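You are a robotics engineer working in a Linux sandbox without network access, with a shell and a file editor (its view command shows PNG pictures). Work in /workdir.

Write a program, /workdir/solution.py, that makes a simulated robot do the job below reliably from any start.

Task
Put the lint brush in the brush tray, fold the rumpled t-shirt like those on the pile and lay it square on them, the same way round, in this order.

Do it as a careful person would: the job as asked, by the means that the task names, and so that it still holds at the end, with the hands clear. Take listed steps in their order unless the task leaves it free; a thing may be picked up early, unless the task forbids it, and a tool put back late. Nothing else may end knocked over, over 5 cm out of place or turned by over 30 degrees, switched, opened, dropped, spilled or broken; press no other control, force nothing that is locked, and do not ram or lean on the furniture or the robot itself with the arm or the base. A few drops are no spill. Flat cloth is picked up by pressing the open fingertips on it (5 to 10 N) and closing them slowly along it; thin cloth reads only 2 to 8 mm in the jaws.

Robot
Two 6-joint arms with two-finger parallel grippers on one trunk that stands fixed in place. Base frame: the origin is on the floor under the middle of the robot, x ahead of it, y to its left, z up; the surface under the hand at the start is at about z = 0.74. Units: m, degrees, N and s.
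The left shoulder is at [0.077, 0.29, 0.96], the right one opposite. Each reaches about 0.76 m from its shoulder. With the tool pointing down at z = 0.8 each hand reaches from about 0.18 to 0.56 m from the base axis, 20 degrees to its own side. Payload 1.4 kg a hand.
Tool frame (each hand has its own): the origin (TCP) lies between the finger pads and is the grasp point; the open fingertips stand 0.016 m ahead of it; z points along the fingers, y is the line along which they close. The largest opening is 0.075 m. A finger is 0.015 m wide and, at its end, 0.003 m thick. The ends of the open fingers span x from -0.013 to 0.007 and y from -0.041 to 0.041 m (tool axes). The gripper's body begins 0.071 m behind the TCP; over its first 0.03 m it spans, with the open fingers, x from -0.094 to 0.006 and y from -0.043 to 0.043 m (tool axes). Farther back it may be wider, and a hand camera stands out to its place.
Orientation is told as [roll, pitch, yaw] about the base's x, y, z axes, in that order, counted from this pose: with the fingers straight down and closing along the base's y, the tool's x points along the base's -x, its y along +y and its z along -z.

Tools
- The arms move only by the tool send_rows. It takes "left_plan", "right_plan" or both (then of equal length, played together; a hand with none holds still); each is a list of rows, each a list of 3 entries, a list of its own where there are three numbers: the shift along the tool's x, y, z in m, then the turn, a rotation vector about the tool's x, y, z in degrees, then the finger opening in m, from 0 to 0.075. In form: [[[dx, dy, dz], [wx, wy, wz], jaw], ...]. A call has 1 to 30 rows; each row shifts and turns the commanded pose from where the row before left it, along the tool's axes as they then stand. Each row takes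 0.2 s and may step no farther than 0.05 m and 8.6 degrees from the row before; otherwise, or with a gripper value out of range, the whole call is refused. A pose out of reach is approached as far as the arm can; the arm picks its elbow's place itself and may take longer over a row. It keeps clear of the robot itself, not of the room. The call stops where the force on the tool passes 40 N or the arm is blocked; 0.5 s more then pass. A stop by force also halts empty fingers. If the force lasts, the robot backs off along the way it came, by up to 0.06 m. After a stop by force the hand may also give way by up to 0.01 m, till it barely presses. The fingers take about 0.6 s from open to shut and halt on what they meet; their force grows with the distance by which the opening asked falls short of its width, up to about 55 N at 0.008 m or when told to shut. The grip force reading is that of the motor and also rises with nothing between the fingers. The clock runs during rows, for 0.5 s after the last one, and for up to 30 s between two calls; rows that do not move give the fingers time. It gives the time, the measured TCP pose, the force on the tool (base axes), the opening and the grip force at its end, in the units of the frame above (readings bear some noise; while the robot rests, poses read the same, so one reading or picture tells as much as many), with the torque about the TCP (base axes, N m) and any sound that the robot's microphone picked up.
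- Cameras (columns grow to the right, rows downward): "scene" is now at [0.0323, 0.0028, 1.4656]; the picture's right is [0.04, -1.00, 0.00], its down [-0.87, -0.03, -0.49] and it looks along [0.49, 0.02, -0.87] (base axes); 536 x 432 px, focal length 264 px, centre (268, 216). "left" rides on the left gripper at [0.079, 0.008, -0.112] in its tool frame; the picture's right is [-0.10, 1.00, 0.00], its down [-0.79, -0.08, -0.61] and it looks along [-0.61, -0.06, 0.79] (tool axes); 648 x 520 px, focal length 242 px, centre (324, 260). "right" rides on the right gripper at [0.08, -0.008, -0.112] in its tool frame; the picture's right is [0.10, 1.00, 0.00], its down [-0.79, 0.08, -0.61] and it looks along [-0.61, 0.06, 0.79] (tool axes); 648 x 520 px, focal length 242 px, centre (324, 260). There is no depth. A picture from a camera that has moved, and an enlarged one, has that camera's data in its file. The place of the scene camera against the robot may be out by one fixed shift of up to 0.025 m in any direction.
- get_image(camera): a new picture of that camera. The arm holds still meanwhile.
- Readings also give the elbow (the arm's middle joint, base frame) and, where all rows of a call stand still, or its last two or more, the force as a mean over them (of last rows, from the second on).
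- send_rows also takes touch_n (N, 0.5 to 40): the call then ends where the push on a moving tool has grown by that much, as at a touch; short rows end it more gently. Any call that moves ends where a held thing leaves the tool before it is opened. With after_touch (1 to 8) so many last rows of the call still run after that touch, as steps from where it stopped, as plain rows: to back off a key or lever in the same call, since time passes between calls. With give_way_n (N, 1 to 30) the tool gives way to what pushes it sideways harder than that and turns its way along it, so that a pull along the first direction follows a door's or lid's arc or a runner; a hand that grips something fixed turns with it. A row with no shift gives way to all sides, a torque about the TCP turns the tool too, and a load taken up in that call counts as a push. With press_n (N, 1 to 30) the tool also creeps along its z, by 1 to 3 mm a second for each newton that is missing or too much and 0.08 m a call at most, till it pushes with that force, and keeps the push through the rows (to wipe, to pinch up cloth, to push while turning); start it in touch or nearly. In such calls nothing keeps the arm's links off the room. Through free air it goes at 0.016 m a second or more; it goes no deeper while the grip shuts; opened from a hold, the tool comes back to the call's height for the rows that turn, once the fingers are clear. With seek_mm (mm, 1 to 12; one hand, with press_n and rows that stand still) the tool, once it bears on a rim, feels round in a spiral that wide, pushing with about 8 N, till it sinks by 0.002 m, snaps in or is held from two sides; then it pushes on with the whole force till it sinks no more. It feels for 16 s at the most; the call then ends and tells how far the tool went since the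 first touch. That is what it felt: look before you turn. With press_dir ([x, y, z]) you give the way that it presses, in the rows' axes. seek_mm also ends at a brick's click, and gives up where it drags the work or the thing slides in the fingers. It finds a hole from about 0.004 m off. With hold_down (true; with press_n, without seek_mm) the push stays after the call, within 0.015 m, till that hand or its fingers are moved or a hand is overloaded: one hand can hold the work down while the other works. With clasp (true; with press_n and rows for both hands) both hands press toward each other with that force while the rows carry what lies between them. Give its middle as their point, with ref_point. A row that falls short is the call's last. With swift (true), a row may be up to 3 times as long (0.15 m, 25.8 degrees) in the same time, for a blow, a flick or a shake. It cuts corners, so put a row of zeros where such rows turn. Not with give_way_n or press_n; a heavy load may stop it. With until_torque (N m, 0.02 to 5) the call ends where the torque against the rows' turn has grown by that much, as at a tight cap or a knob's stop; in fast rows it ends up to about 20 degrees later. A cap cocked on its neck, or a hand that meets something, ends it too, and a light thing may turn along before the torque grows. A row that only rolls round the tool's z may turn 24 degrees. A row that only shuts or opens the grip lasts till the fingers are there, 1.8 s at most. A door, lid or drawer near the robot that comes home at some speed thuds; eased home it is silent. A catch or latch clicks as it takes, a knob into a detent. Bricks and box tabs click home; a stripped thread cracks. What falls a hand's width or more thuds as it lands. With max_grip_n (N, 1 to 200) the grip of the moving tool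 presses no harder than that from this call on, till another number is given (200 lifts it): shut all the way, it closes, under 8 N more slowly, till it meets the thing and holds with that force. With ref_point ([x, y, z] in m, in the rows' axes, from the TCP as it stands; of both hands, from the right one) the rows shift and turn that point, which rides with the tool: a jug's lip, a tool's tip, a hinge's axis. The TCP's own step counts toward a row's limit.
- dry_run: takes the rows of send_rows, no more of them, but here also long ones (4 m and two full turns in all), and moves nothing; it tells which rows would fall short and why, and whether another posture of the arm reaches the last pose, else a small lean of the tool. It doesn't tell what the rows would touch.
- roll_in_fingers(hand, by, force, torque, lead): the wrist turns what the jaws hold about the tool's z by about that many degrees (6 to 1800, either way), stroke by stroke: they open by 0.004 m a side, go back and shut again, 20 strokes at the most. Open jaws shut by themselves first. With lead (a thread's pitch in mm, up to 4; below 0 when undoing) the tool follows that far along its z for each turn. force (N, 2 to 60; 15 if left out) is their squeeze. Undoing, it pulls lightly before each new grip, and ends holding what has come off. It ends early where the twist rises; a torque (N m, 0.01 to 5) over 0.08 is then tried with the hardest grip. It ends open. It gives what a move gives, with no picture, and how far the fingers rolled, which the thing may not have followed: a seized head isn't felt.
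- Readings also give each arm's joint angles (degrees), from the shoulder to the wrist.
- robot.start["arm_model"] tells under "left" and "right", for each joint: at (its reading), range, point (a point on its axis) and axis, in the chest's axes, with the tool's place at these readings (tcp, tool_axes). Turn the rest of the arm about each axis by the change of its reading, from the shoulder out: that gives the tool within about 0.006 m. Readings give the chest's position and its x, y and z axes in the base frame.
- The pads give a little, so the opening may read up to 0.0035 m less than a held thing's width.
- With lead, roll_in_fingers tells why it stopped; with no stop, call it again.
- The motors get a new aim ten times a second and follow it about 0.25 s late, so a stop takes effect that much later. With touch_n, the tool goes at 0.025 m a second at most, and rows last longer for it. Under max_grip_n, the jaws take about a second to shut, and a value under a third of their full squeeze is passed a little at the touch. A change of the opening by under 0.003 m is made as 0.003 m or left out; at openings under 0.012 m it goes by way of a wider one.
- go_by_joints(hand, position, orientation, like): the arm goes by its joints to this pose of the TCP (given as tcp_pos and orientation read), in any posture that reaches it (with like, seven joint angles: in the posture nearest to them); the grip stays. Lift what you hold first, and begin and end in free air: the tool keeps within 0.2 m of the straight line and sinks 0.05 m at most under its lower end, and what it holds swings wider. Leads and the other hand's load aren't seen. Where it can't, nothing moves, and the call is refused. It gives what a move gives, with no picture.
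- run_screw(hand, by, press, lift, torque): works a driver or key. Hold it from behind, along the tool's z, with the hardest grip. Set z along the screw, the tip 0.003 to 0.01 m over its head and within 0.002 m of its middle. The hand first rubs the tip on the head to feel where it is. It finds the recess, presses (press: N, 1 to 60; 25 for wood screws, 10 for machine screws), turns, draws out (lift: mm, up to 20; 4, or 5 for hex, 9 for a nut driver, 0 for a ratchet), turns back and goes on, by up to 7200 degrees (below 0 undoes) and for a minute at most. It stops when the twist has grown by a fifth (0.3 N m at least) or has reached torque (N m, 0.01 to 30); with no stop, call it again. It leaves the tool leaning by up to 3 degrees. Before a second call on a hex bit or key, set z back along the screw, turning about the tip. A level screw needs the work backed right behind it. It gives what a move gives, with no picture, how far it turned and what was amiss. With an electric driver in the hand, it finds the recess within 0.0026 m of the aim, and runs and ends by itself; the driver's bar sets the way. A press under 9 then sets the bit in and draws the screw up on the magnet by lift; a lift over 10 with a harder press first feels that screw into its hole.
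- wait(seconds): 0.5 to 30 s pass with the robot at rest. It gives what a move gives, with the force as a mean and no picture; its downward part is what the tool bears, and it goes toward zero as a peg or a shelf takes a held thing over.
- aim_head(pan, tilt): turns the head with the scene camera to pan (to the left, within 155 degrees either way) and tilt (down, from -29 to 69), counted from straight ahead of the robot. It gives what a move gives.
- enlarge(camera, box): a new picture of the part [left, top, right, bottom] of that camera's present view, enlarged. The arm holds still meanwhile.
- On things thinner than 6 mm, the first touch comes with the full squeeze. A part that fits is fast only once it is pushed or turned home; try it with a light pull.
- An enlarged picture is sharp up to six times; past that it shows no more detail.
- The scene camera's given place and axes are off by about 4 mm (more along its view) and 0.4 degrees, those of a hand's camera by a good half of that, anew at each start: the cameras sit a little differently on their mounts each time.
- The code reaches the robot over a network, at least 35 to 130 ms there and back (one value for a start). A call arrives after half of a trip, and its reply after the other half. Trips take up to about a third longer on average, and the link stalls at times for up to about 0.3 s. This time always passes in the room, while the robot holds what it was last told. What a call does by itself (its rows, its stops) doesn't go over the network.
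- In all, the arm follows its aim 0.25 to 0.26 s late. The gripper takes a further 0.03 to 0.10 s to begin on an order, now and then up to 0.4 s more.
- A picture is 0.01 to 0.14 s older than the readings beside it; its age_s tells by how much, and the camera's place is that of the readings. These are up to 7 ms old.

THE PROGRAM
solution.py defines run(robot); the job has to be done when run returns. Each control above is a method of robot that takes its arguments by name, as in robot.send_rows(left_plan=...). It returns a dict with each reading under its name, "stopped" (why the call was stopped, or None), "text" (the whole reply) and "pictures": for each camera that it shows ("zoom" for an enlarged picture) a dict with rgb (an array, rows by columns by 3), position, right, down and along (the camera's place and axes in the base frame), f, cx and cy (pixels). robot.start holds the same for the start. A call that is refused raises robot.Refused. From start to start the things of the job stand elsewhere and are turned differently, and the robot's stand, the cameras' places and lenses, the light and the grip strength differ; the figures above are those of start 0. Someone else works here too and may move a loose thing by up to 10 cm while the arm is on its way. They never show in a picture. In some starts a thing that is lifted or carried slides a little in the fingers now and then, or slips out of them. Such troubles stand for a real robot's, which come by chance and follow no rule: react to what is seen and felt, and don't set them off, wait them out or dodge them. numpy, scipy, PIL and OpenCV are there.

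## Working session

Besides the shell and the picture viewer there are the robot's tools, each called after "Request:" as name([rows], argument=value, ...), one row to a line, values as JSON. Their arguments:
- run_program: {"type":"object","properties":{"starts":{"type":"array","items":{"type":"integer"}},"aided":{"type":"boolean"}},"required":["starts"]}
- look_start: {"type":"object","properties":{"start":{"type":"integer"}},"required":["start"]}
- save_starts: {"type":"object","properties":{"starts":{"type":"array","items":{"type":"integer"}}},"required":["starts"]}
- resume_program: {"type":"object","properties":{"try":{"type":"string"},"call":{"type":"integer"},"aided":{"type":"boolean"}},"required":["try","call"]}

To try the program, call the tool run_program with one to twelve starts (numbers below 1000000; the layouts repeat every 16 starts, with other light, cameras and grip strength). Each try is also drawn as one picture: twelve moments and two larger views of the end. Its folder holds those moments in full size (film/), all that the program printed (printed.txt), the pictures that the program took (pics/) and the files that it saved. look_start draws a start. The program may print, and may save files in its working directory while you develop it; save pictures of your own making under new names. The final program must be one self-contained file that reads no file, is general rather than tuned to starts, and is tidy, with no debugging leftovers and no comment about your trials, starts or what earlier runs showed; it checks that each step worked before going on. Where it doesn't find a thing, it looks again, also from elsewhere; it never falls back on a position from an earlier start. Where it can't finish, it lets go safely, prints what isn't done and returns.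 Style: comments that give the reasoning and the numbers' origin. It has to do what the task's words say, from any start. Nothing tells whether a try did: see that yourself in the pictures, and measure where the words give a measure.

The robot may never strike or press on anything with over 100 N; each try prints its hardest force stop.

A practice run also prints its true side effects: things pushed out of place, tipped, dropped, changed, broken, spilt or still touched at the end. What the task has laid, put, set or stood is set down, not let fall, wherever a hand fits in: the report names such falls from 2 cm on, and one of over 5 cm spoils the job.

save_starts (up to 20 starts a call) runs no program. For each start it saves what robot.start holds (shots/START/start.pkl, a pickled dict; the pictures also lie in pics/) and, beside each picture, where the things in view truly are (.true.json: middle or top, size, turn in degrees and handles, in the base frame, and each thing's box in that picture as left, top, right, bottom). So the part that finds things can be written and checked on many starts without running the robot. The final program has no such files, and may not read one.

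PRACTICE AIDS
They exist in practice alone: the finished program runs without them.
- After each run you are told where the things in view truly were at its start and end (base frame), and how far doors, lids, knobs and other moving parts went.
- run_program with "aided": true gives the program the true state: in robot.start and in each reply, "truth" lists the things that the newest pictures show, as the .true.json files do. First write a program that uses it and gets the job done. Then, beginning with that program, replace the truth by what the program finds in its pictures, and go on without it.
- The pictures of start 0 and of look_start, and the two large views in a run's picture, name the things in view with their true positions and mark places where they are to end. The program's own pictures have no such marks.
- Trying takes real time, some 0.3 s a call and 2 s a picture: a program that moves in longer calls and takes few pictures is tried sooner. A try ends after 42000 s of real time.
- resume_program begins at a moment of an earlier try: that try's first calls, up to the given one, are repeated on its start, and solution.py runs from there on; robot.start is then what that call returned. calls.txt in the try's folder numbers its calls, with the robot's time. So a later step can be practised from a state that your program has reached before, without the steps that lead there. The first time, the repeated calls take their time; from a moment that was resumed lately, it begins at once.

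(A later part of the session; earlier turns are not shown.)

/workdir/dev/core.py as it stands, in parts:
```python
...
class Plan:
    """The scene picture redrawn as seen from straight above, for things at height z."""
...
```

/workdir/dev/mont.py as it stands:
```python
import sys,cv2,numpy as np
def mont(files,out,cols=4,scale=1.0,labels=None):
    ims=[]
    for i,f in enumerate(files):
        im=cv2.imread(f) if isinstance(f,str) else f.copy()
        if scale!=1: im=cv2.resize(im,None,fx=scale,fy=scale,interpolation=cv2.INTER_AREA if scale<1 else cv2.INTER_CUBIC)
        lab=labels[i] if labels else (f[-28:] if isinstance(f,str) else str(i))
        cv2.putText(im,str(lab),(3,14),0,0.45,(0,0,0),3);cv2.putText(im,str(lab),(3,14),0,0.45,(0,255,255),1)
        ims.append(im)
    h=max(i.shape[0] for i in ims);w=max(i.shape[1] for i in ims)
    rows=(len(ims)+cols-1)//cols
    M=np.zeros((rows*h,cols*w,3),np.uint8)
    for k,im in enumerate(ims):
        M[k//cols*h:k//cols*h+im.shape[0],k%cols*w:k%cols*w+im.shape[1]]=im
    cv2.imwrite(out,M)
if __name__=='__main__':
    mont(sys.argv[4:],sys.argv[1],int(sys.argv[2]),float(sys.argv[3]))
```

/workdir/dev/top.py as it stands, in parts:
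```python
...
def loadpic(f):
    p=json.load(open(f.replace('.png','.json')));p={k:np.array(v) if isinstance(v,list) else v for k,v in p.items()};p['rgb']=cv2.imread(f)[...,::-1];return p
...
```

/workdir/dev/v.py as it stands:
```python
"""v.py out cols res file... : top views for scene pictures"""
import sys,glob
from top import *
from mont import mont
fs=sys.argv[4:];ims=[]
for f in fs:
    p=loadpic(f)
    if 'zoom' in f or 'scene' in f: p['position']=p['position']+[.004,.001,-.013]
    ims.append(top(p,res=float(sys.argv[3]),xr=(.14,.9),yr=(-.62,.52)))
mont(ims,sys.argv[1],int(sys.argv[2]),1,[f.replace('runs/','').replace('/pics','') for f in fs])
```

Request:
run_program(starts=[0,1,2,3,4,5], aided=true)

```text
start 0: the program ran to its end; ended at 123 s after 64 calls; force stops 0; side effects: none; picture: runs/009_start0/film.png
truly, at the start (base frame, m): lint brush middle [0.439, 0.333, 0.752], turned -24.0 degrees; brush tray top [0.726, -0.392, 0.744], turned -59.0 degrees; cleanroom t-shirt middle [0.451, -0.041, 0.754], its own corners (two of the hem, then the upper outer ends) [[0.212, 0.164, 0.742], [0.201, -0.19, 0.764], [0.577, -0.237, 0.743], [0.594, 0.231, 0.747]], the middle of its top edge [0.597, -0.049, 0.77], 44% lying open; folded cleanroom t-shirt middle [0.367, -0.396, 0.769], turned -89.0 degrees; folded cleanroom t-shirt middle [0.385, -0.403, 0.749], turned -91.0 degrees
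truly, at the end (base frame, m): lint brush middle [0.74, -0.402, 0.756], turned -68.0 degrees; brush tray top [0.725, -0.392, 0.744], turned -59.0 degrees; cleanroom t-shirt middle [0.398, 0.133, 0.751], its own corners (two of the hem, then the upper outer ends) [[0.371, -0.204, 0.742], [0.509, -0.215, 0.742], [0.336, 0.306, 0.746], [0.506, 0.32, 0.745]], the middle of its top edge [0.406, 0.408, 0.742], 43% lying open

start 1: the program ran to its end; ended at 133 s after 66 calls; force stops 0; side effects: none; picture: runs/009_start1/film.png
truly, at the start (base frame, m): lint brush middle [0.401, 0.337, 0.752], turned -8.0 degrees; brush tray top [0.686, -0.323, 0.744], turned -90.0 degrees; cleanroom t-shirt middle [0.451, -0.041, 0.754], its own corners (two of the hem, then the upper outer ends) [[0.212, 0.164, 0.742], [0.201, -0.19, 0.764], [0.577, -0.237, 0.743], [0.594, 0.231, 0.747]], the middle of its top edge [0.597, -0.049, 0.77], 44% lying open; folded cleanroom t-shirt middle [0.367, -0.396, 0.769], turned -89.0 degrees; folded cleanroom t-shirt middle [0.385, -0.403, 0.749], turned -91.0 degrees
truly, at the end (base frame, m): lint brush middle [0.69, -0.31, 0.756], turned -91.0 degrees; brush tray top [0.686, -0.323, 0.744], turned -90.0 degrees; cleanroom t-shirt middle [0.404, 0.128, 0.749], its own corners (two of the hem, then the upper outer ends) [[0.379, -0.21, 0.742], [0.502, -0.239, 0.742], [0.336, 0.298, 0.745], [0.489, 0.339, 0.741]], the middle of its top edge [0.432, 0.41, 0.742], 45% lying open; folded cleanroom t-shirt middle [0.367, -0.396, 0.769], turned -89.0 degrees; folded cleanroom t-shirt middle [0.385, -0.403, 0.749], turned -91.0 degrees

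start 2: the program ran to its end; ended at 141 s after 67 calls; force stops 0; side effects: none; picture: runs/009_start2/film.png
truly, at the start (base frame, m): lint brush middle [0.332, 0.304, 0.752], turned -35.0 degrees; brush tray top [0.738, -0.373, 0.744], turned -80.0 degrees; cleanroom t-shirt middle [0.451, -0.041, 0.754], its own corners (two of the hem, then the upper outer ends) [[0.212, 0.164, 0.742], [0.201, -0.19, 0.764], [0.577, -0.237, 0.743], [0.594, 0.231, 0.747]], the middle of its top edge [0.597, -0.049, 0.77], 44% lying open; folded cleanroom t-shirt middle [0.367, -0.396, 0.769], turned -89.0 degrees; folded cleanroom t-shirt middle [0.385, -0.403, 0.749], turned -91.0 degrees
truly, at the end (base frame, m): lint brush middle [0.733, -0.393, 0.756], turned 96.0 degrees; brush tray top [0.727, -0.373, 0.744], turned -82.0 degrees; cleanroom t-shirt middle [0.405, 0.156, 0.751], its own corners (two of the hem, then the upper outer ends) [[0.393, -0.173, 0.742], [0.51, -0.196, 0.742], [0.353, 0.338, 0.745], [0.468, 0.357, 0.741]], the middle of its top edge [0.445, 0.389, 0.742], 42% lying open; folded cleanroom t-shirt middle [0.367, -0.396, 0.769], turned -89.0 degrees; folded cleanroom t-shirt middle [0.385, -0.403, 0.749], turned -91.0 degrees

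start 3: the program ran to its end; ended at 117 s after 65 calls; force stops 0; side effects: none; picture: runs/009_start3/film.png
truly, at the start (base frame, m): lint brush middle [0.41, 0.292, 0.752], turned 5.0 degrees; cleanroom t-shirt middle [0.451, -0.041, 0.754], its own corners (two of the hem, then the upper outer ends) [[0.212, 0.164, 0.742], [0.201, -0.19, 0.764], [0.577, -0.237, 0.743], [0.594, 0.231, 0.747]], the middle of its top edge [0.597, -0.049, 0.77], 44% lying open; folded cleanroom t-shirt middle [0.367, -0.396, 0.769], turned -89.0 degrees; folded cleanroom t-shirt middle [0.385, -0.403, 0.749], turned -91.0 degrees
truly, at the end (base frame, m): lint brush middle [0.675, -0.376, 0.756], turned 99.0 degrees; brush tray top [0.675, -0.365, 0.744], turned -88.0 degrees; cleanroom t-shirt middle [0.463, 0.367, 0.761], its own corners (two of the hem, then the upper outer ends) [[0.571, 0.499, 0.742], [0.439, 0.162, 0.748], [0.627, 0.286, 0.741], [0.347, 0.44, 0.741]], the middle of its top edge [0.374, 0.304, 0.759], 27% lying open; folded cleanroom t-shirt middle [0.367, -0.396, 0.769], turned -89.0 degrees; folded cleanroom t-shirt middle [0.385, -0.403, 0.749], turned -91.0 degrees

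start 4: the program ran to its end; ended at 128 s after 65 calls; force stops 1, the hardest at 46 N; side effects: none; picture: runs/009_start4/film.png
truly, at the start (base frame, m): lint brush middle [0.328, 0.245, 0.752], turned -20.0 degrees; cleanroom t-shirt middle [0.451, -0.041, 0.754], its own corners (two of the hem, then the upper outer ends) [[0.212, 0.164, 0.742], [0.201, -0.19, 0.764], [0.577, -0.237, 0.743], [0.594, 0.231, 0.747]], the middle of its top edge [0.597, -0.049, 0.77], 44% lying open; folded cleanroom t-shirt middle [0.367, -0.396, 0.769], turned -89.0 degrees; folded cleanroom t-shirt middle [0.385, -0.403, 0.749], turned -91.0 degrees
truly, at the end (base frame, m): lint brush middle [0.712, -0.355, 0.756], turned 73.0 degrees; brush tray top [0.718, -0.345, 0.744], turned -106.0 degrees; cleanroom t-shirt middle [0.455, 0.219, 0.764], its own corners (two of the hem, then the upper outer ends) [[0.607, 0.28, 0.743], [0.488, 0.12, 0.748], [0.528, 0.101, 0.756], [0.365, 0.417, 0.753]], the middle of its top edge [0.364, 0.182, 0.752], 23% lying open; folded cleanroom t-shirt middle [0.367, -0.396, 0.769], turned -89.0 degrees; folded cleanroom t-shirt middle [0.385, -0.403, 0.749], turned -91.0 degrees

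start 5: the program ran to its end; ended at 133 s after 66 calls; force stops 0; side effects: none; picture: runs/009_start5/film.png
truly, at the start (base frame, m): lint brush middle [0.399, 0.276, 0.752], turned 18.0 degrees; cleanroom t-shirt middle [0.451, -0.041, 0.754], its own corners (two of the hem, then the upper outer ends) [[0.212, 0.164, 0.742], [0.201, -0.19, 0.764], [0.577, -0.237, 0.743], [0.594, 0.231, 0.747]], the middle of its top edge [0.597, -0.049, 0.77], 44% lying open; folded cleanroom t-shirt middle [0.367, -0.396, 0.769], turned -89.0 degrees; folded cleanroom t-shirt middle [0.385, -0.403, 0.749], turned -91.0 degrees
truly, at the end (base frame, m): lint brush middle [0.772, -0.305, 0.756], turned -74.0 degrees; brush tray top [0.752, -0.31, 0.744], turned -78.0 degrees; cleanroom t-shirt middle [0.463, -0.123, 0.76], its own corners (two of the hem, then the upper outer ends) [[0.5, -0.253, 0.78], [0.506, -0.263, 0.787], [0.604, -0.2, 0.741], [0.396, 0.061, 0.741]], the middle of its top edge [0.552, 0.098, 0.749], 33% lying open; folded cleanroom t-shirt middle [0.367, -0.396, 0.769], turned -89.0 degrees; folded cleanroom t-shirt middle [0.385, -0.403, 0.749], turned -91.0 degrees
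```

```bash
cd /workdir; cat > dev/stage.py <<'E'
"""stage.py run stage... : log lines of the named stages, compact"""
import sys,re,glob
run=sys.argv[1];want=sys.argv[2].split(',');starts=sys.argv[3:]
for d in sorted(glob.glob(f'runs/{run}_start*')):
    if starts and d.split('start')[-1] not in starts: continue
    txt=open(d+'/log.txt').read();parts=re.split(r'== state (\w+).*\n',txt);print('=====',d)
    for body,name in zip(parts[::2],parts[1::2]+['rest']):
        if name not in want: continue
        out=[]
        for l in body.split('\n'):
            if re.match(r'#\d+ (get_image|enlarge)',l) or l.strip().startswith('shirt') or not l: continue
            l=re.sub(r"\{'(left|right)_plan': (\d+)(, 'right_plan': \d+)?",r'\2',l);l=re.sub(r" real=\d+|'press_dir': \[.*?\], |'|send_rows|\}| hand out of reach, approached as far as the arm can","",l)
            l=re.sub(r'(\.\d{3})\d+',r'\1',l);l=re.sub(r'\[([-\d]+)\.\d, ([-\d]+)\.\d, ([-\d]+)\.\d\]',r'[\1 \2 \3]',l).replace('0.','.').replace(',','')
            if l.startswith('  '): out[-1]+=' |'+l.strip()
            else: out.append(l)
        print('\n'.join(out))
E
python3 dev/stage.py 009 done 0 2 | cut -c1-330; python3 dev/stage.py 009 strip | grep -E "==|fold|span|press|!!|STOP" | cut -c1-250;  python3 dev/v.py view/a.png 3 .002 $(for i in 0 1 2 3 4 5; do ls runs/009_start$i/pics/*zoom.png | sed -n '5p;7p'; done)
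```

```text
===== runs/009_start0
stack [.275  .054] [.482 .063] 2.313
#51  16 t=111.5 !!left: row 14 (row 14: the arm would meet the other arm; short by .02 m and 1.0 degrees) !!right: row 14 (row 14: the arm would meet the other arm; short by .019 m and 2.0 degrees) |l [.287 .079 .896] [0 -1 2] F [-2 4 -0] w .04 g .0 |r [.459 .040 .895] [12 -15 -1] F [-7 -4 -1] w .039 g .1
#52  5 t=112.3 !!right: row 1 (row 1: the arm would meet the other arm; short by .027 m and 1.0 degrees) |l [.292 .070 .871] [-0 -1 2] F [1 1 3] w .04 g .1 |r [.459 .040 .894] [12 -15 -1] F [3 1 1] w .039 g .1
#53  11 press_n: 6 max_grip_n: 35 t=116.0 |l [.288 .067 .835] [-0 -1 2] F [0 1 2] w .0 g .2 |r [.465 .048 .861] [13 -15 -1] F [2 1 1] w .0 g 22.8
#54  3 t=117.2 |l [.288 .068 .892] [-0 -0 2] F [1 -1 -1] w .0 g .1 |r [.465 .047 .918] [13 -15 -1] F [-7 -6 -4] w .0 g 23.3
#56  22 t=118.3 !!left: row 2 (row 2: the arm would meet the other arm; short by .018 m and 1.0 degrees) |l [.292 .062 .920] [0 -0 2] F [-2 2 -1] w .0 g .1 |r [.481 .063 .938] [15 -18 -0] F [-3 -2 0] w .0 g 23.5
#59  30 t=119.5 !!left: row 1 (row 1: the arm would meet the other arm; short by .011 m and 3.0 degrees) |l [.290 .049 .922] [0 -1 -0] F [-2 1 -1] w .0 g .0 |r [.475 .034 .944] [17 -18 -5] F [-11 -7 -4] w .0 g 22.3
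#60  5 t=121.3 !!left: row 5 (row 5: the arm would meet the other arm; short by .038 m and .0 degrees) !!right: row 5 (row 5: the arm cant take that pose from this posture; short by .047 m and .0 degrees) |l [.295 .044 .973] [-0 -2 -0] F [0 -0 -1] w .025 g .1 |r [.477 .034 .998] [17 -19 -5] F [-3 -2 0] w .025 g .1
#61  6 t=122.0 !!left: row 1 (row 1: the arm would meet the other arm; short by .007 m and 7.0 degrees) |l [.295 .044 .973] [-0 -2 -0] F [0 0 -2] w .025 g .1
#62  14 t=122.9 !!right: row 1 (row 1: the arm would meet the other arm; short by .043 m and 4.0 degrees) |l [.287 .060 .979] [0 -3 -0] F [5 -6 2] w .028 g .0 |r [.476 .033 .997] [17 -18 -6] F [-0 -0 0] w .029 g .1
===== runs/009_start2
stack [.281 .041] [.506 .035] -1.437
#53  16 t=116.7 !!left: row 14 (row 14: the arm would meet the other arm; short by .003 m and .0 degrees) |l [.299 .049 .886] [0 -0 -0] F [-5 7 -0] w .039 g .0 |r [.486 .024 .883] [11 -15 -2] F [-13 -10 -3] w .040 g .1
#54  4 t=117.7 !!right: row 1 (row 1: the arm would meet the other arm; short by .029 m and 1.0 degrees) |l [.302 .041 .854] [-0 -1 -1] F [0 0 2] w .039 g .0 |r [.487 .028 .876] [11 -15 -2] F [-12 -9 -2] w .040 g .1
#55  11 press_n: 6 max_grip_n: 35 t=121.4 |l [.298 .038 .820] [-0 -0 -1] F [0 0 2] w .0 g 18.2 |r [.492 .036 .850] [12 -15 -2] F [0 -1 1] w .0 g 16.3
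#56  3 t=122.6 |l [.296 .040 .873] [0 0 -1] F [-0 0 -2] w .0 g 17.3 |r [.492 .035 .906] [12 -15 -2] F [-6 -5 -1] w .0 g 17.2
#58  21 t=123.9 !!left: row 2 (row 2: the arm would meet the other arm; short by .02 m and .0 degrees) |l [.294 .043 .91] [1 2 -1] F [-1 2 -4] w .0 g 18.0 |r [.500 .039 .925] [14 -17 -3] F [1 1 -0] w .0 g 17.0
#61  30 t=131.0 |l [.477 -.280 1.151] [87 -54 -142] F [4 -8 3] w .0 g 17.4 |r [.477 -.493 1.138] [33 -13 -94] F [-1 1 -0] w .0 g 15.9
#62  16 t=134.8 |l [.204 -.295 .838] [-13 -40 -78] F [-3 11 -0] w .0 g 17.6 |r [.200 -.491 .811] [-18 0 -90] F [-0 2 2] w .0 g 16.4
#63  5 t=136.7 |l [.202 -.291 .908] [-13 -38 -78] F [-2 8 -2] w .025 g .1 |r [.196 -.489 .896] [-19 1 -90] F [-1 2 -2] w .025 g .1
#64  7 t=138.7 |l [.298 -.003 .982] [-1 -4 -45] F [-3 2 -4] w .025 g .0
#65  8 t=14.9 |l [.203 .331 1.021] [-1 -17 0] F [1 -1 1] w .075 g .1 |r [.174 -.478 .990] [0 -9 -50] F [1 1 -3] w .075 g .1
===== runs/009_start0
fold [.462 .398] .271 .007 83.984 [ .488 -.178] [.464 .398]
#41  11 press_n: 6 max_grip_n: 35 t=88.4 |l [.469 .383 .756] [1 0 -95] F [-1 -0 10] w .002 g 33.6 |r [.493 -.158 .758] [-0 -0 83] F [-5 -1 7] w .003 g 34.6
span .557 .554
===== runs/009_start1
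fold [.398 .404] .319 .009 82.266 [ .474 -.196] [.446 .388]
#43  11 press_n: 6 max_grip_n: 35 t=97.0 |l [.445 .370 .755] [0 1 -97] F [-3 -1 9] w .003 g 34.6 |r [.481 -.171 .757] [-1 -0 82] F [-1 -1 10] w .003 g 34.0
span .575 .564
===== runs/009_start2
fold [.43  .368] .270 .009 74.979 [ .414 -.186] [.432 .368]
#43  11 press_n: 6 max_grip_n: 35 t=93.6 |l [.434 .349 .757] [1 1 -104] F [-3 -1 9] w .003 g 38.0 |r [.418 -.170 .756] [-0 0 74] F [-4 -0 9] w .002 g 37.3
span .546 .532
===== runs/009_start3
fold [.326 .306] .379 .027 43.595 [.397  .249] [.506 .21 ]
#38  21 t=8.8 !!left: row 15 (row 15: joint 4 at its end (1 is at the shoulder); short by .013 m and 6.0 degrees) |l [.386 .244 .912] [79 9 -83] F [1 2 -1] w .044 g .1 |r [.332 .115 .894] [14 -32 21] F [-5 -9 -0] w .046 g .0
#41  6 t=82.5 !!left: row 1 (row 1: joint 4 at its end (1 is at the shoulder); short by .032 m and 7.0 degrees) |l [.382 .257 .903] [77 13 -81] F [3 8 0] w .04 g .1 |r [.345 .136 .875] [13 -34 25] F [-4 -16 4] w .039 g .1
#42  11 press_n: 6 max_grip_n: 35 t=83.5 !!left: row 2 (row 2: joint 4 at its end (1 is at the shoulder); short by .0 m and .0 degrees) |l [.381 .259 .896] [76 14 -81] F [1 7 -6] w .04 g .1 |r [.346 .136 .868] [13 -33 25] F [-3 -11 4] w .039 g .0
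#44  24 t=87.1 !!right: row 4 (row 4: the arm would meet the other arm; short by .011 m and 5.0 degrees) |l [.429 .274 .951] [74 7 -90] F [-5 3 -0] w .0 g 44.6 |r [.411 .167 .952] [-14 -39 48] F [-0 -10 -0] w .0 g 44.6
span .144 .106
#46  22 t=88.2 !!left: row 1 (row 1: the arm would meet the other arm; short by .005 m and .0 degrees) !!right: row 1 (row 1: the arm would meet the other arm; short by .021 m and 6.0 degrees) |l [.433 .279 .960] [73 6 -91] F [-3 1 -10] w .0 g 44.2 |
#48  22 t=89.3 !!right: row 1 (row 1: the arm would meet the other arm; short by .018 m and 7.0 degrees) |l [.417 .289 .972] [70 5 -92] F [0 0 -4] w .0 g 45.2 |r [.404 .182 .964] [-15 -41 50] F [-0 -5 2] w .0 g 44.8
#49  5 t=91.0 !!right: row 4 (row 4: the arm cant take that pose from this posture; short by .017 m and .0 degrees) |l [.413 .291 1.004] [69 5 -92] F [-1 2 -7] w .024 g .2 |r [.407 .183 .991] [-15 -42 49] F [0 -4 3] w .025 g .1
===== runs/009_start4
fold [.282 .454] .378 .030 8.446 [.532 .213] [.392 .446]
#37  30 t=79.1 !!left: row 14 (row 14: joint 3 at its end (1 is at the shoulder); short by .011 m and 7.0 degrees) |l [.299 .396 .928] [69 9 -55] F [0 -2 1] w .048 g .1 |r [.415 .069 .905] [-16 -45 54] F [-5 -7 0] w .049 g .1
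#40  11 t=82.1 STOP stopped in row 11 (left hand): the force on the tool passed its limit at 46 N (the readings are from after the stop); the commanded pose is now the measured one |l [.361 .415 .782] [-1 4 -96] F [4 -0 -1] w .036 g .1 |r [.524 .224 
#41  11 press_n: 6 max_grip_n: 35 t=9.0 !!right: row 8 (row 8: the arm is stretched; short by .0 m and .0 degrees) |l [.361 .420 .774] [-1 6 -97] F [-5 -9 6] w .012 g .0 |r [.551 .253 .778] [-52 -51 106] F [-0 -1 4] w .013 g .0
#43  18 t=93.0 !!right: row 2 (row 2: the arm is stretched; short by .029 m and 8.0 degrees) |l [.392 .4 .848] [8 -1 -95] F [-1 -3 -4] w .0 g .4 |r [.541 .225 .819] [-42 -41 97] F [-3 -4 0] w .002 g 31.1
span .262 .174
#45  26 t=95.5 !!right: row 9 (row 9: the arm is stretched; short by .009 m and 1.0 degrees) |l [.444 .391 1.091] [54 4 -90] F [0 -0 -1] w .0 g .8 |r [.504 .162 1.060] [-64 -17 97] F [-3 -6 -0] w .002 g 31.2
#47  22 t=96.6 !!right: row 2 (row 2: the arm is stretched; short by .018 m and 4.0 degrees) |l [.410 .387 1.076] [47 3 -91] F [1 0 -1] w .0 g .2 |r [.470 .154 1.033] [-56 -12 94] F [1 2 -2] w .002 g 3.2
#48  5 t=98.0 !!right: row 3 (row 3: the arm is stretched; short by .018 m and .0 degrees) |l [.409 .386 1.096] [47 3 -91] F [-2 -0 -5] w .024 g .0 |r [.469 .153 1.045] [-57 -13 94] F [2 1 -2] w .025 g .1
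===== runs/009_start5
fold [.536 .396] .277 .006 75.265 [ .498 -.242] [.542 .39 ]
#43  11 press_n: 6 max_grip_n: 35 t=89.6 |l [.540 .371 .754] [0 0 -104] F [-5 -0 10] w .0 g 1.6 |r [.509 -.225 .757] [-1 0 75] F [-4 0 9] w .002 g 37.3
span .625 .614
```

View /workdir/view/a.png

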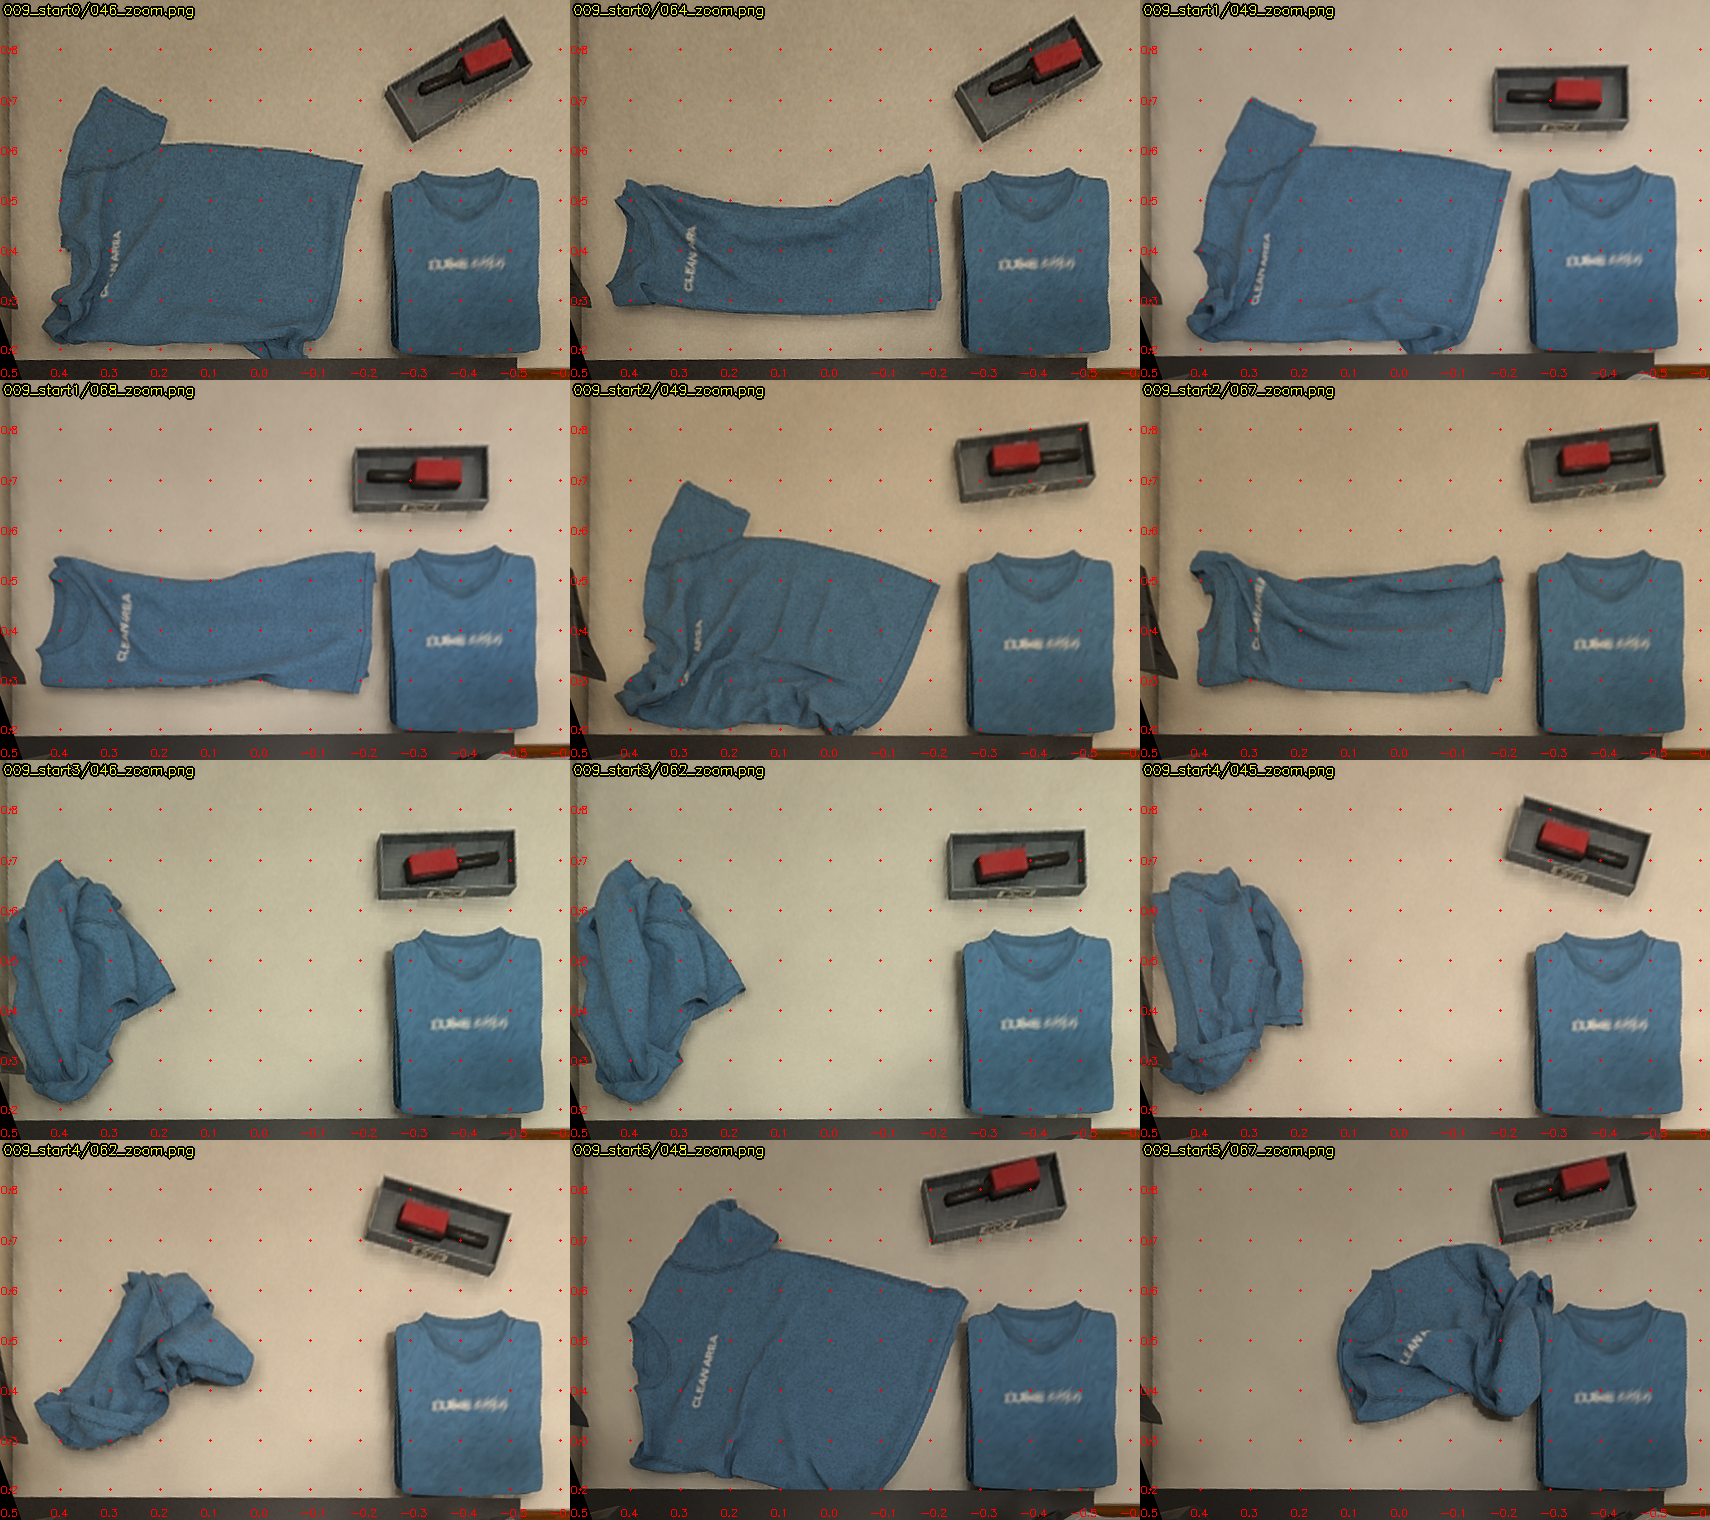

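```bash
cd /workdir; python3 dev/stage.py 009 flat 1 2 3 4 | cut -c1-250;  python3 dev/mont.py view/b.png 3 1 $(for i in 0 1 2; do ls runs/009_start$i/pics/*scene.png | sed -n '3p'; done) $(for i in 0 1 5; do ls runs/009_start$i/pics/*left.png | sed -n '2p'; done)
```

```text
===== runs/009_start1
spread [.229 .079] [.593 .060]
#25  15 t=44.2 |l [.593 .060 .827] [18 -1 -109] F [-12 7 -0] w .051 g .1
#26  2 t=45.1 |l [.591 .061 .776] [18 -1 -110] F [2 -2 1] w .051 g .0
#27  11 press_n: 6 max_grip_n: 35 t=54.3 |l [.614 .053 .755] [24 -0 -110] F [-12 6 10] w .005 g 37.2
#28  3 t=55.5 |l [.590 .065 .763] [17 -0 -110] F [-1 -0 -3] w .005 g 36.8
#29  21 t=6.2 |l [.529 .307 .861] [-0 -0 -90] F [7 -1 0] w .005 g 36.4 |r [.230 .077 .803] [-0 0 90] F [-4 -11 0] w .038 g .1
#30  2 t=61.2 |r [.231 .084 .767] [-0 -0 90] F [0 0 3] w .038 g .1
#31  11 press_n: 6 max_grip_n: 35 t=65.1 |r [.231 .084 .761] [-0 -0 90] F [0 0 9] w .003 g 34.0
#32  3 t=66.3 |r [.229 .077 .795] [0 0 90] F [-0 0 -2] w .003 g 34.0
#33  7 t=68.3 |l [.492 .356 .998] [28 -0 -90] F [9 -1 2] w .005 g 36.3 |r [.379 -.073 1.000] [-28 -5 91] F [-0 0 -0] w .003 g 33.8
#34  30 t=75.1 |l [.359 .350 .871] [0 -6 -91] F [8 -6 0] w .004 g 3.9 |r [.368 -.191 .870] [-1 -6 91] F [5 6 -0] w .003 g 33.1
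#35  4 t=76.5 |l [.240 .354 .78] [0 -6 -90] F [4 -4 -0] w .004 g 31.1 |r [.258 -.185 .782] [-2 -8 91] F [6 6 -1] w .003 g 33.3
#36  5 t=78.2 |l [.236 .374 .869] [-0 -0 -90] F [-1 0 -2] w .025 g .1 |r [.236 -.217 .866] [1 -0 90] F [0 0 -3] w .025 g .0
#37  18 t=82.4 |l [.199 .329 1.025] [-0 -14 -0] F [0 -0 -2] w .074 g .1 |r [.178 -.477 1.003] [-0 -10 -49] F [-2 4 -4] w .074 g .1
===== runs/009_start2
spread [.229 .065] [.589 .044]
#25  15 t=46.9 |l [.593 .052 .820] [17 -1 -109] F [-12 8 -0] w .05 g .1
#26  2 t=47.9 |l [.587 .045 .772] [18 -1 -110] F [-0 0 1] w .05 g .6
#27  11 press_n: 6 max_grip_n: 35 t=53.7 |l [.601 .039 .764] [22 -1 -110] F [-13 7 8] w .006 g 47.9
#28  3 t=54.9 |l [.583 .050 .773] [16 -0 -110] F [-1 1 -3] w .006 g 48.3
#29  21 t=59.8 |l [.531 .304 .865] [-0 -0 -90] F [-1 -1 -0] w .006 g 47.5 |r [.228 .058 .788] [0 1 90] F [-2 -7 0] w .039 g .1
#30  2 t=6.9 |r [.230 .062 .762] [-0 0 89] F [-1 -2 9] w .039 g .1
#31  11 press_n: 6 max_grip_n: 35 t=65.2 |r [.229 .063 .761] [-0 0 89] F [-0 -0 10] w .002 g 37.1
#32  3 t=66.5 |r [.228 .059 .794] [0 1 89] F [-0 -1 -3] w .002 g 36.8
#33  7 t=68.5 |l [.496 .352 1.005] [27 -0 -90] F [6 -1 1] w .006 g 47.2 |r [.374 -.074 .998] [-27 -4 91] F [-2 0 -3] w .002 g 36.2
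#34  30 t=75.2 |l [.369 .345 .876] [1 -7 -91] F [6 -6 0] w .006 g 42.9 |r [.373 -.176 .875] [-2 -6 92] F [6 10 -0] w .002 g 35.7
#35  4 t=76.7 |l [.246 .350 .786] [1 -7 -91] F [5 -8 -1] w .006 g 43.8 |r [.258 -.171 .785] [-2 -9 91] F [3 8 -0] w .002 g 35.9
#36  5 t=78.5 |l [.237 .374 .876] [-0 -0 -89] F [1 0 -0] w .025 g .0 |r [.236 -.212 .872] [1 0 90] F [-0 -2 -2] w .024 g .2
#37  18 t=82.7 |l [.200 .327 1.031] [-0 -14 -0] F [0 -1 -2] w .075 g .1 |r [.176 -.477 1.015] [-1 -10 -49] F [-0 3 -4] w .072 g .0
===== runs/009_start3
spread [.223 .112] [.591 .062]
#24  15 t=46.3 |l [.592 .066 .822] [16 -0 -109] F [-14 9 -1] w .051 g .1
#25  2 t=47.4 |l [.592 .065 .777] [17 -1 -109] F [3 -2 2] w .051 g .0
#26  11 press_n: 6 max_grip_n: 35 t=52.6 |l [.605 .060 .757] [20 -0 -109] F [-6 3 8] w .005 g 36.7
#27  3 t=53.9 |l [.584 .070 .767] [14 -0 -110] F [7 -4 -3] w .005 g 36.6
#28  22 t=55.8 !!right: row 6 (row 6: the arm would meet the robots body; short by .028 m and 8.0 degrees) |l [.575 .108 .801] [10 -1 -104] F [9 -5 -2] w .005 g 37.0 |r [.191 -.345 .936] [-2 -7 -11] F [0 -1 1] w .063 g .0
#29  14 t=56.9 !!right: row 1 (row 1: the arm would meet the robots body; short by .037 m and 8.0 degrees) |r [.190 -.345 .935] [-2 -7 -11] F [0 -1 1] w .04 g .0
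#30  11 press_n: 6 max_grip_n: 35 t=57.7 !!right: row 1 (row 1: the arm would meet the robots body; short by .0 m and .0 degrees) |r [.190 -.345 .935] [-2 -7 -11] F [2 -1 1] w .04 g .1
#31  3 t=58.9 |r [.189 -.344 .997] [-2 -7 -11] F [-3 -2 -5] w .009 g .0
#32  13 t=62.2 |l [.496 .360 1.000] [29 -0 -89] F [6 -1 2] w .005 g 35.9 |r [.376 -.085 .998] [-29 -4 90] F [-0 -1 -0] w .0 g 36.0
#33  30 t=69.0 |l [.362 .379 .873] [1 -0 -89] F [7 -0 -0] w .004 g 34.9 |r [.361 -.191 .864] [0 1 90] F [6 1 -1] w .0 g 35.7
#34  4 t=7.5 |l [.247 .377 .782] [2 -0 -89] F [4 0 -2] w .004 g 34.9 |r [.240 -.193 .773] [0 1 89] F [4 1 -1] w .0 g 35.8
#35  5 t=72.4 |l [.235 .375 .867] [0 -0 -89] F [3 1 -1] w .024 g .1 |r [.238 -.192 .861] [0 0 90] F [1 -1 -2] w .025 g .0
#36  18 t=76.6 |l [.196 .326 1.020] [-1 -15 0] F [-1 -2 -4] w .074 g .1 |r [.180 -.478 1.000] [-0 -10 -48] F [-3 4 -3] w .075 g .0
===== runs/009_start4
spread [.225 .071] [.568 .082 ]
#23  15 t=42.1 |l [.567 .083 .820] [9 -0 -109] F [-4 3 0] w .050 g .0
#24  3 t=43.2 |l [.570 .081 .776] [11 -0 -109] F [6 -3 1] w .050 g .1
#25  11 press_n: 6 max_grip_n: 35 t=47.8 |l [.577 .079 .760] [12 0 -109] F [-2 1 7] w .004 g 29.9
#26  3 t=49.0 |l [.561 .087 .775] [8 0 -109] F [2 -2 -4] w .004 g 29.3
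#27  21 t=5.7 !!right: row 6 (row 6: the arm would meet the robots body; short by .012 m and 3.0 degrees) |l [.561 .118 .807] [7 -0 -104] F [12 -7 -2] w .004 g 3.0 |r [.195 -.330 .936] [-2 -7 -6] F [-0 0 0] w .063 g .0
#28  14 t=51.5 !!right: row 1 (row 1: the arm would meet the robots body; short by .033 m and 7.0 degrees) |r [.195 -.330 .936] [-2 -7 -6] F [0 -0 2] w .039 g .2
#29  11 press_n: 6 max_grip_n: 35 t=52.2 !!right: row 1 (row 1: the arm would meet the robots body; short by .0 m and .0 degrees) |r [.195 -.330 .935] [-2 -7 -6] F [1 -0 1] w .039 g .0
#30  3 t=53.5 |r [.194 -.33 .996] [-2 -7 -6] F [0 -1 0] w .0 g 9.6
#31  13 t=56.6 |l [.497 .359 1.000] [29 -0 -89] F [8 0 2] w .004 g 29.7 |r [.377 -.084 .997] [-29 -4 90] F [-3 -5 -4] w .0 g 9.6
#32  30 t=63.3 |l [.362 .377 .872] [1 -0 -89] F [7 -0 0] w .004 g 28.4 |r [.361 -.221 .865] [0 0 90] F [6 0 0] w .0 g 9.7
#33  4 t=64.7 |l [.246 .376 .782] [1 -0 -89] F [3 -0 -1] w .004 g 28.4 |r [.239 -.223 .776] [0 0 90] F [4 1 -1] w .0 g 1.0
#34  5 t=71.5 |l [.236 .376 .866] [0 -1 -89] F [-1 -1 -3] w .025 g .0 |r [.238 -.223 .862] [0 0 90] F [0 -0 -3] w .024 g .1
#35  18 t=75.7 |l [.197 .328 1.022] [-1 -15 0] F [0 -2 -4] w .075 g .1 |r [.179 -.480 .999] [-0 -10 -49] F [-2 4 -4] w .072 g .1
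```

View /workdir/view/b.png

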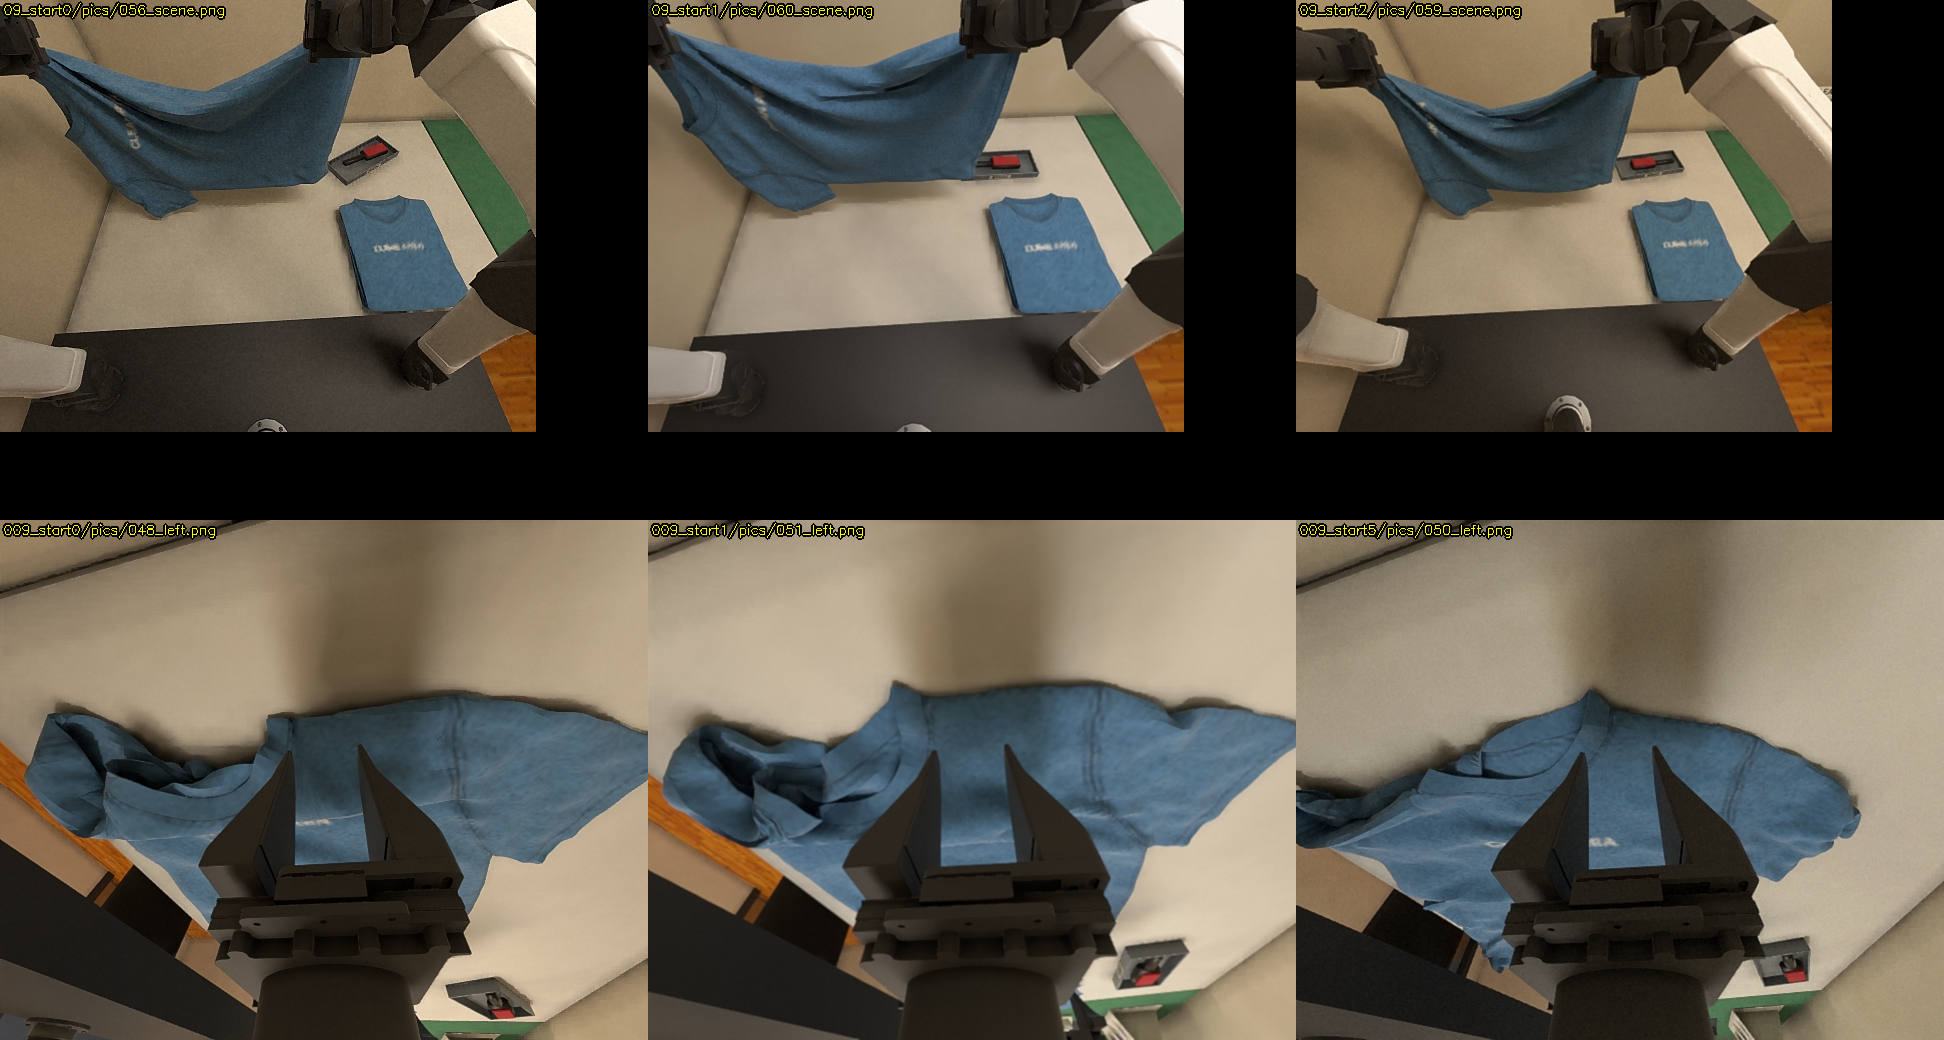

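```bash
cd /workdir; cat > /tmp/t.py <<'E'
import sys,glob;sys.path.insert(0,'/workdir/dev')
from cloth import *
from top import loadpic
from mont import mont
def L(f,area=WORK):
    p=loadpic(f);p['position']=p['position']+[.004,.001,-.013];return Plan(p,TABLE+.005,area)
fs=[sorted(glob.glob(f'runs/008_start{i}/pics/*zoom.png'))[4] for i in range(6)]+[sorted(glob.glob(f'runs/009_start{i}/pics/*zoom.png'))[4] for i in (0,1,2,5)]+[sorted(glob.glob(f'runs/007_start{i}/pics/*zoom.png'))[-1] for i in (1,2,3,4,5)]
ims=[]
for f in fs:
    pl=L(f,(.18,.8,.12,.48));im=cv2.resize(np.rot90(pl.rgb[...,::-1],-1).copy(),None,fx=1.7,fy=1.7,interpolation=cv2.INTER_CUBIC);ims.append(cv2.convertScaleAbs(im,alpha=1.3))
mont(ims,'view/a.png',3,1,[f[5:16] for f in fs])
E
python3 /tmp/t.py
```

```text
(no output)
```

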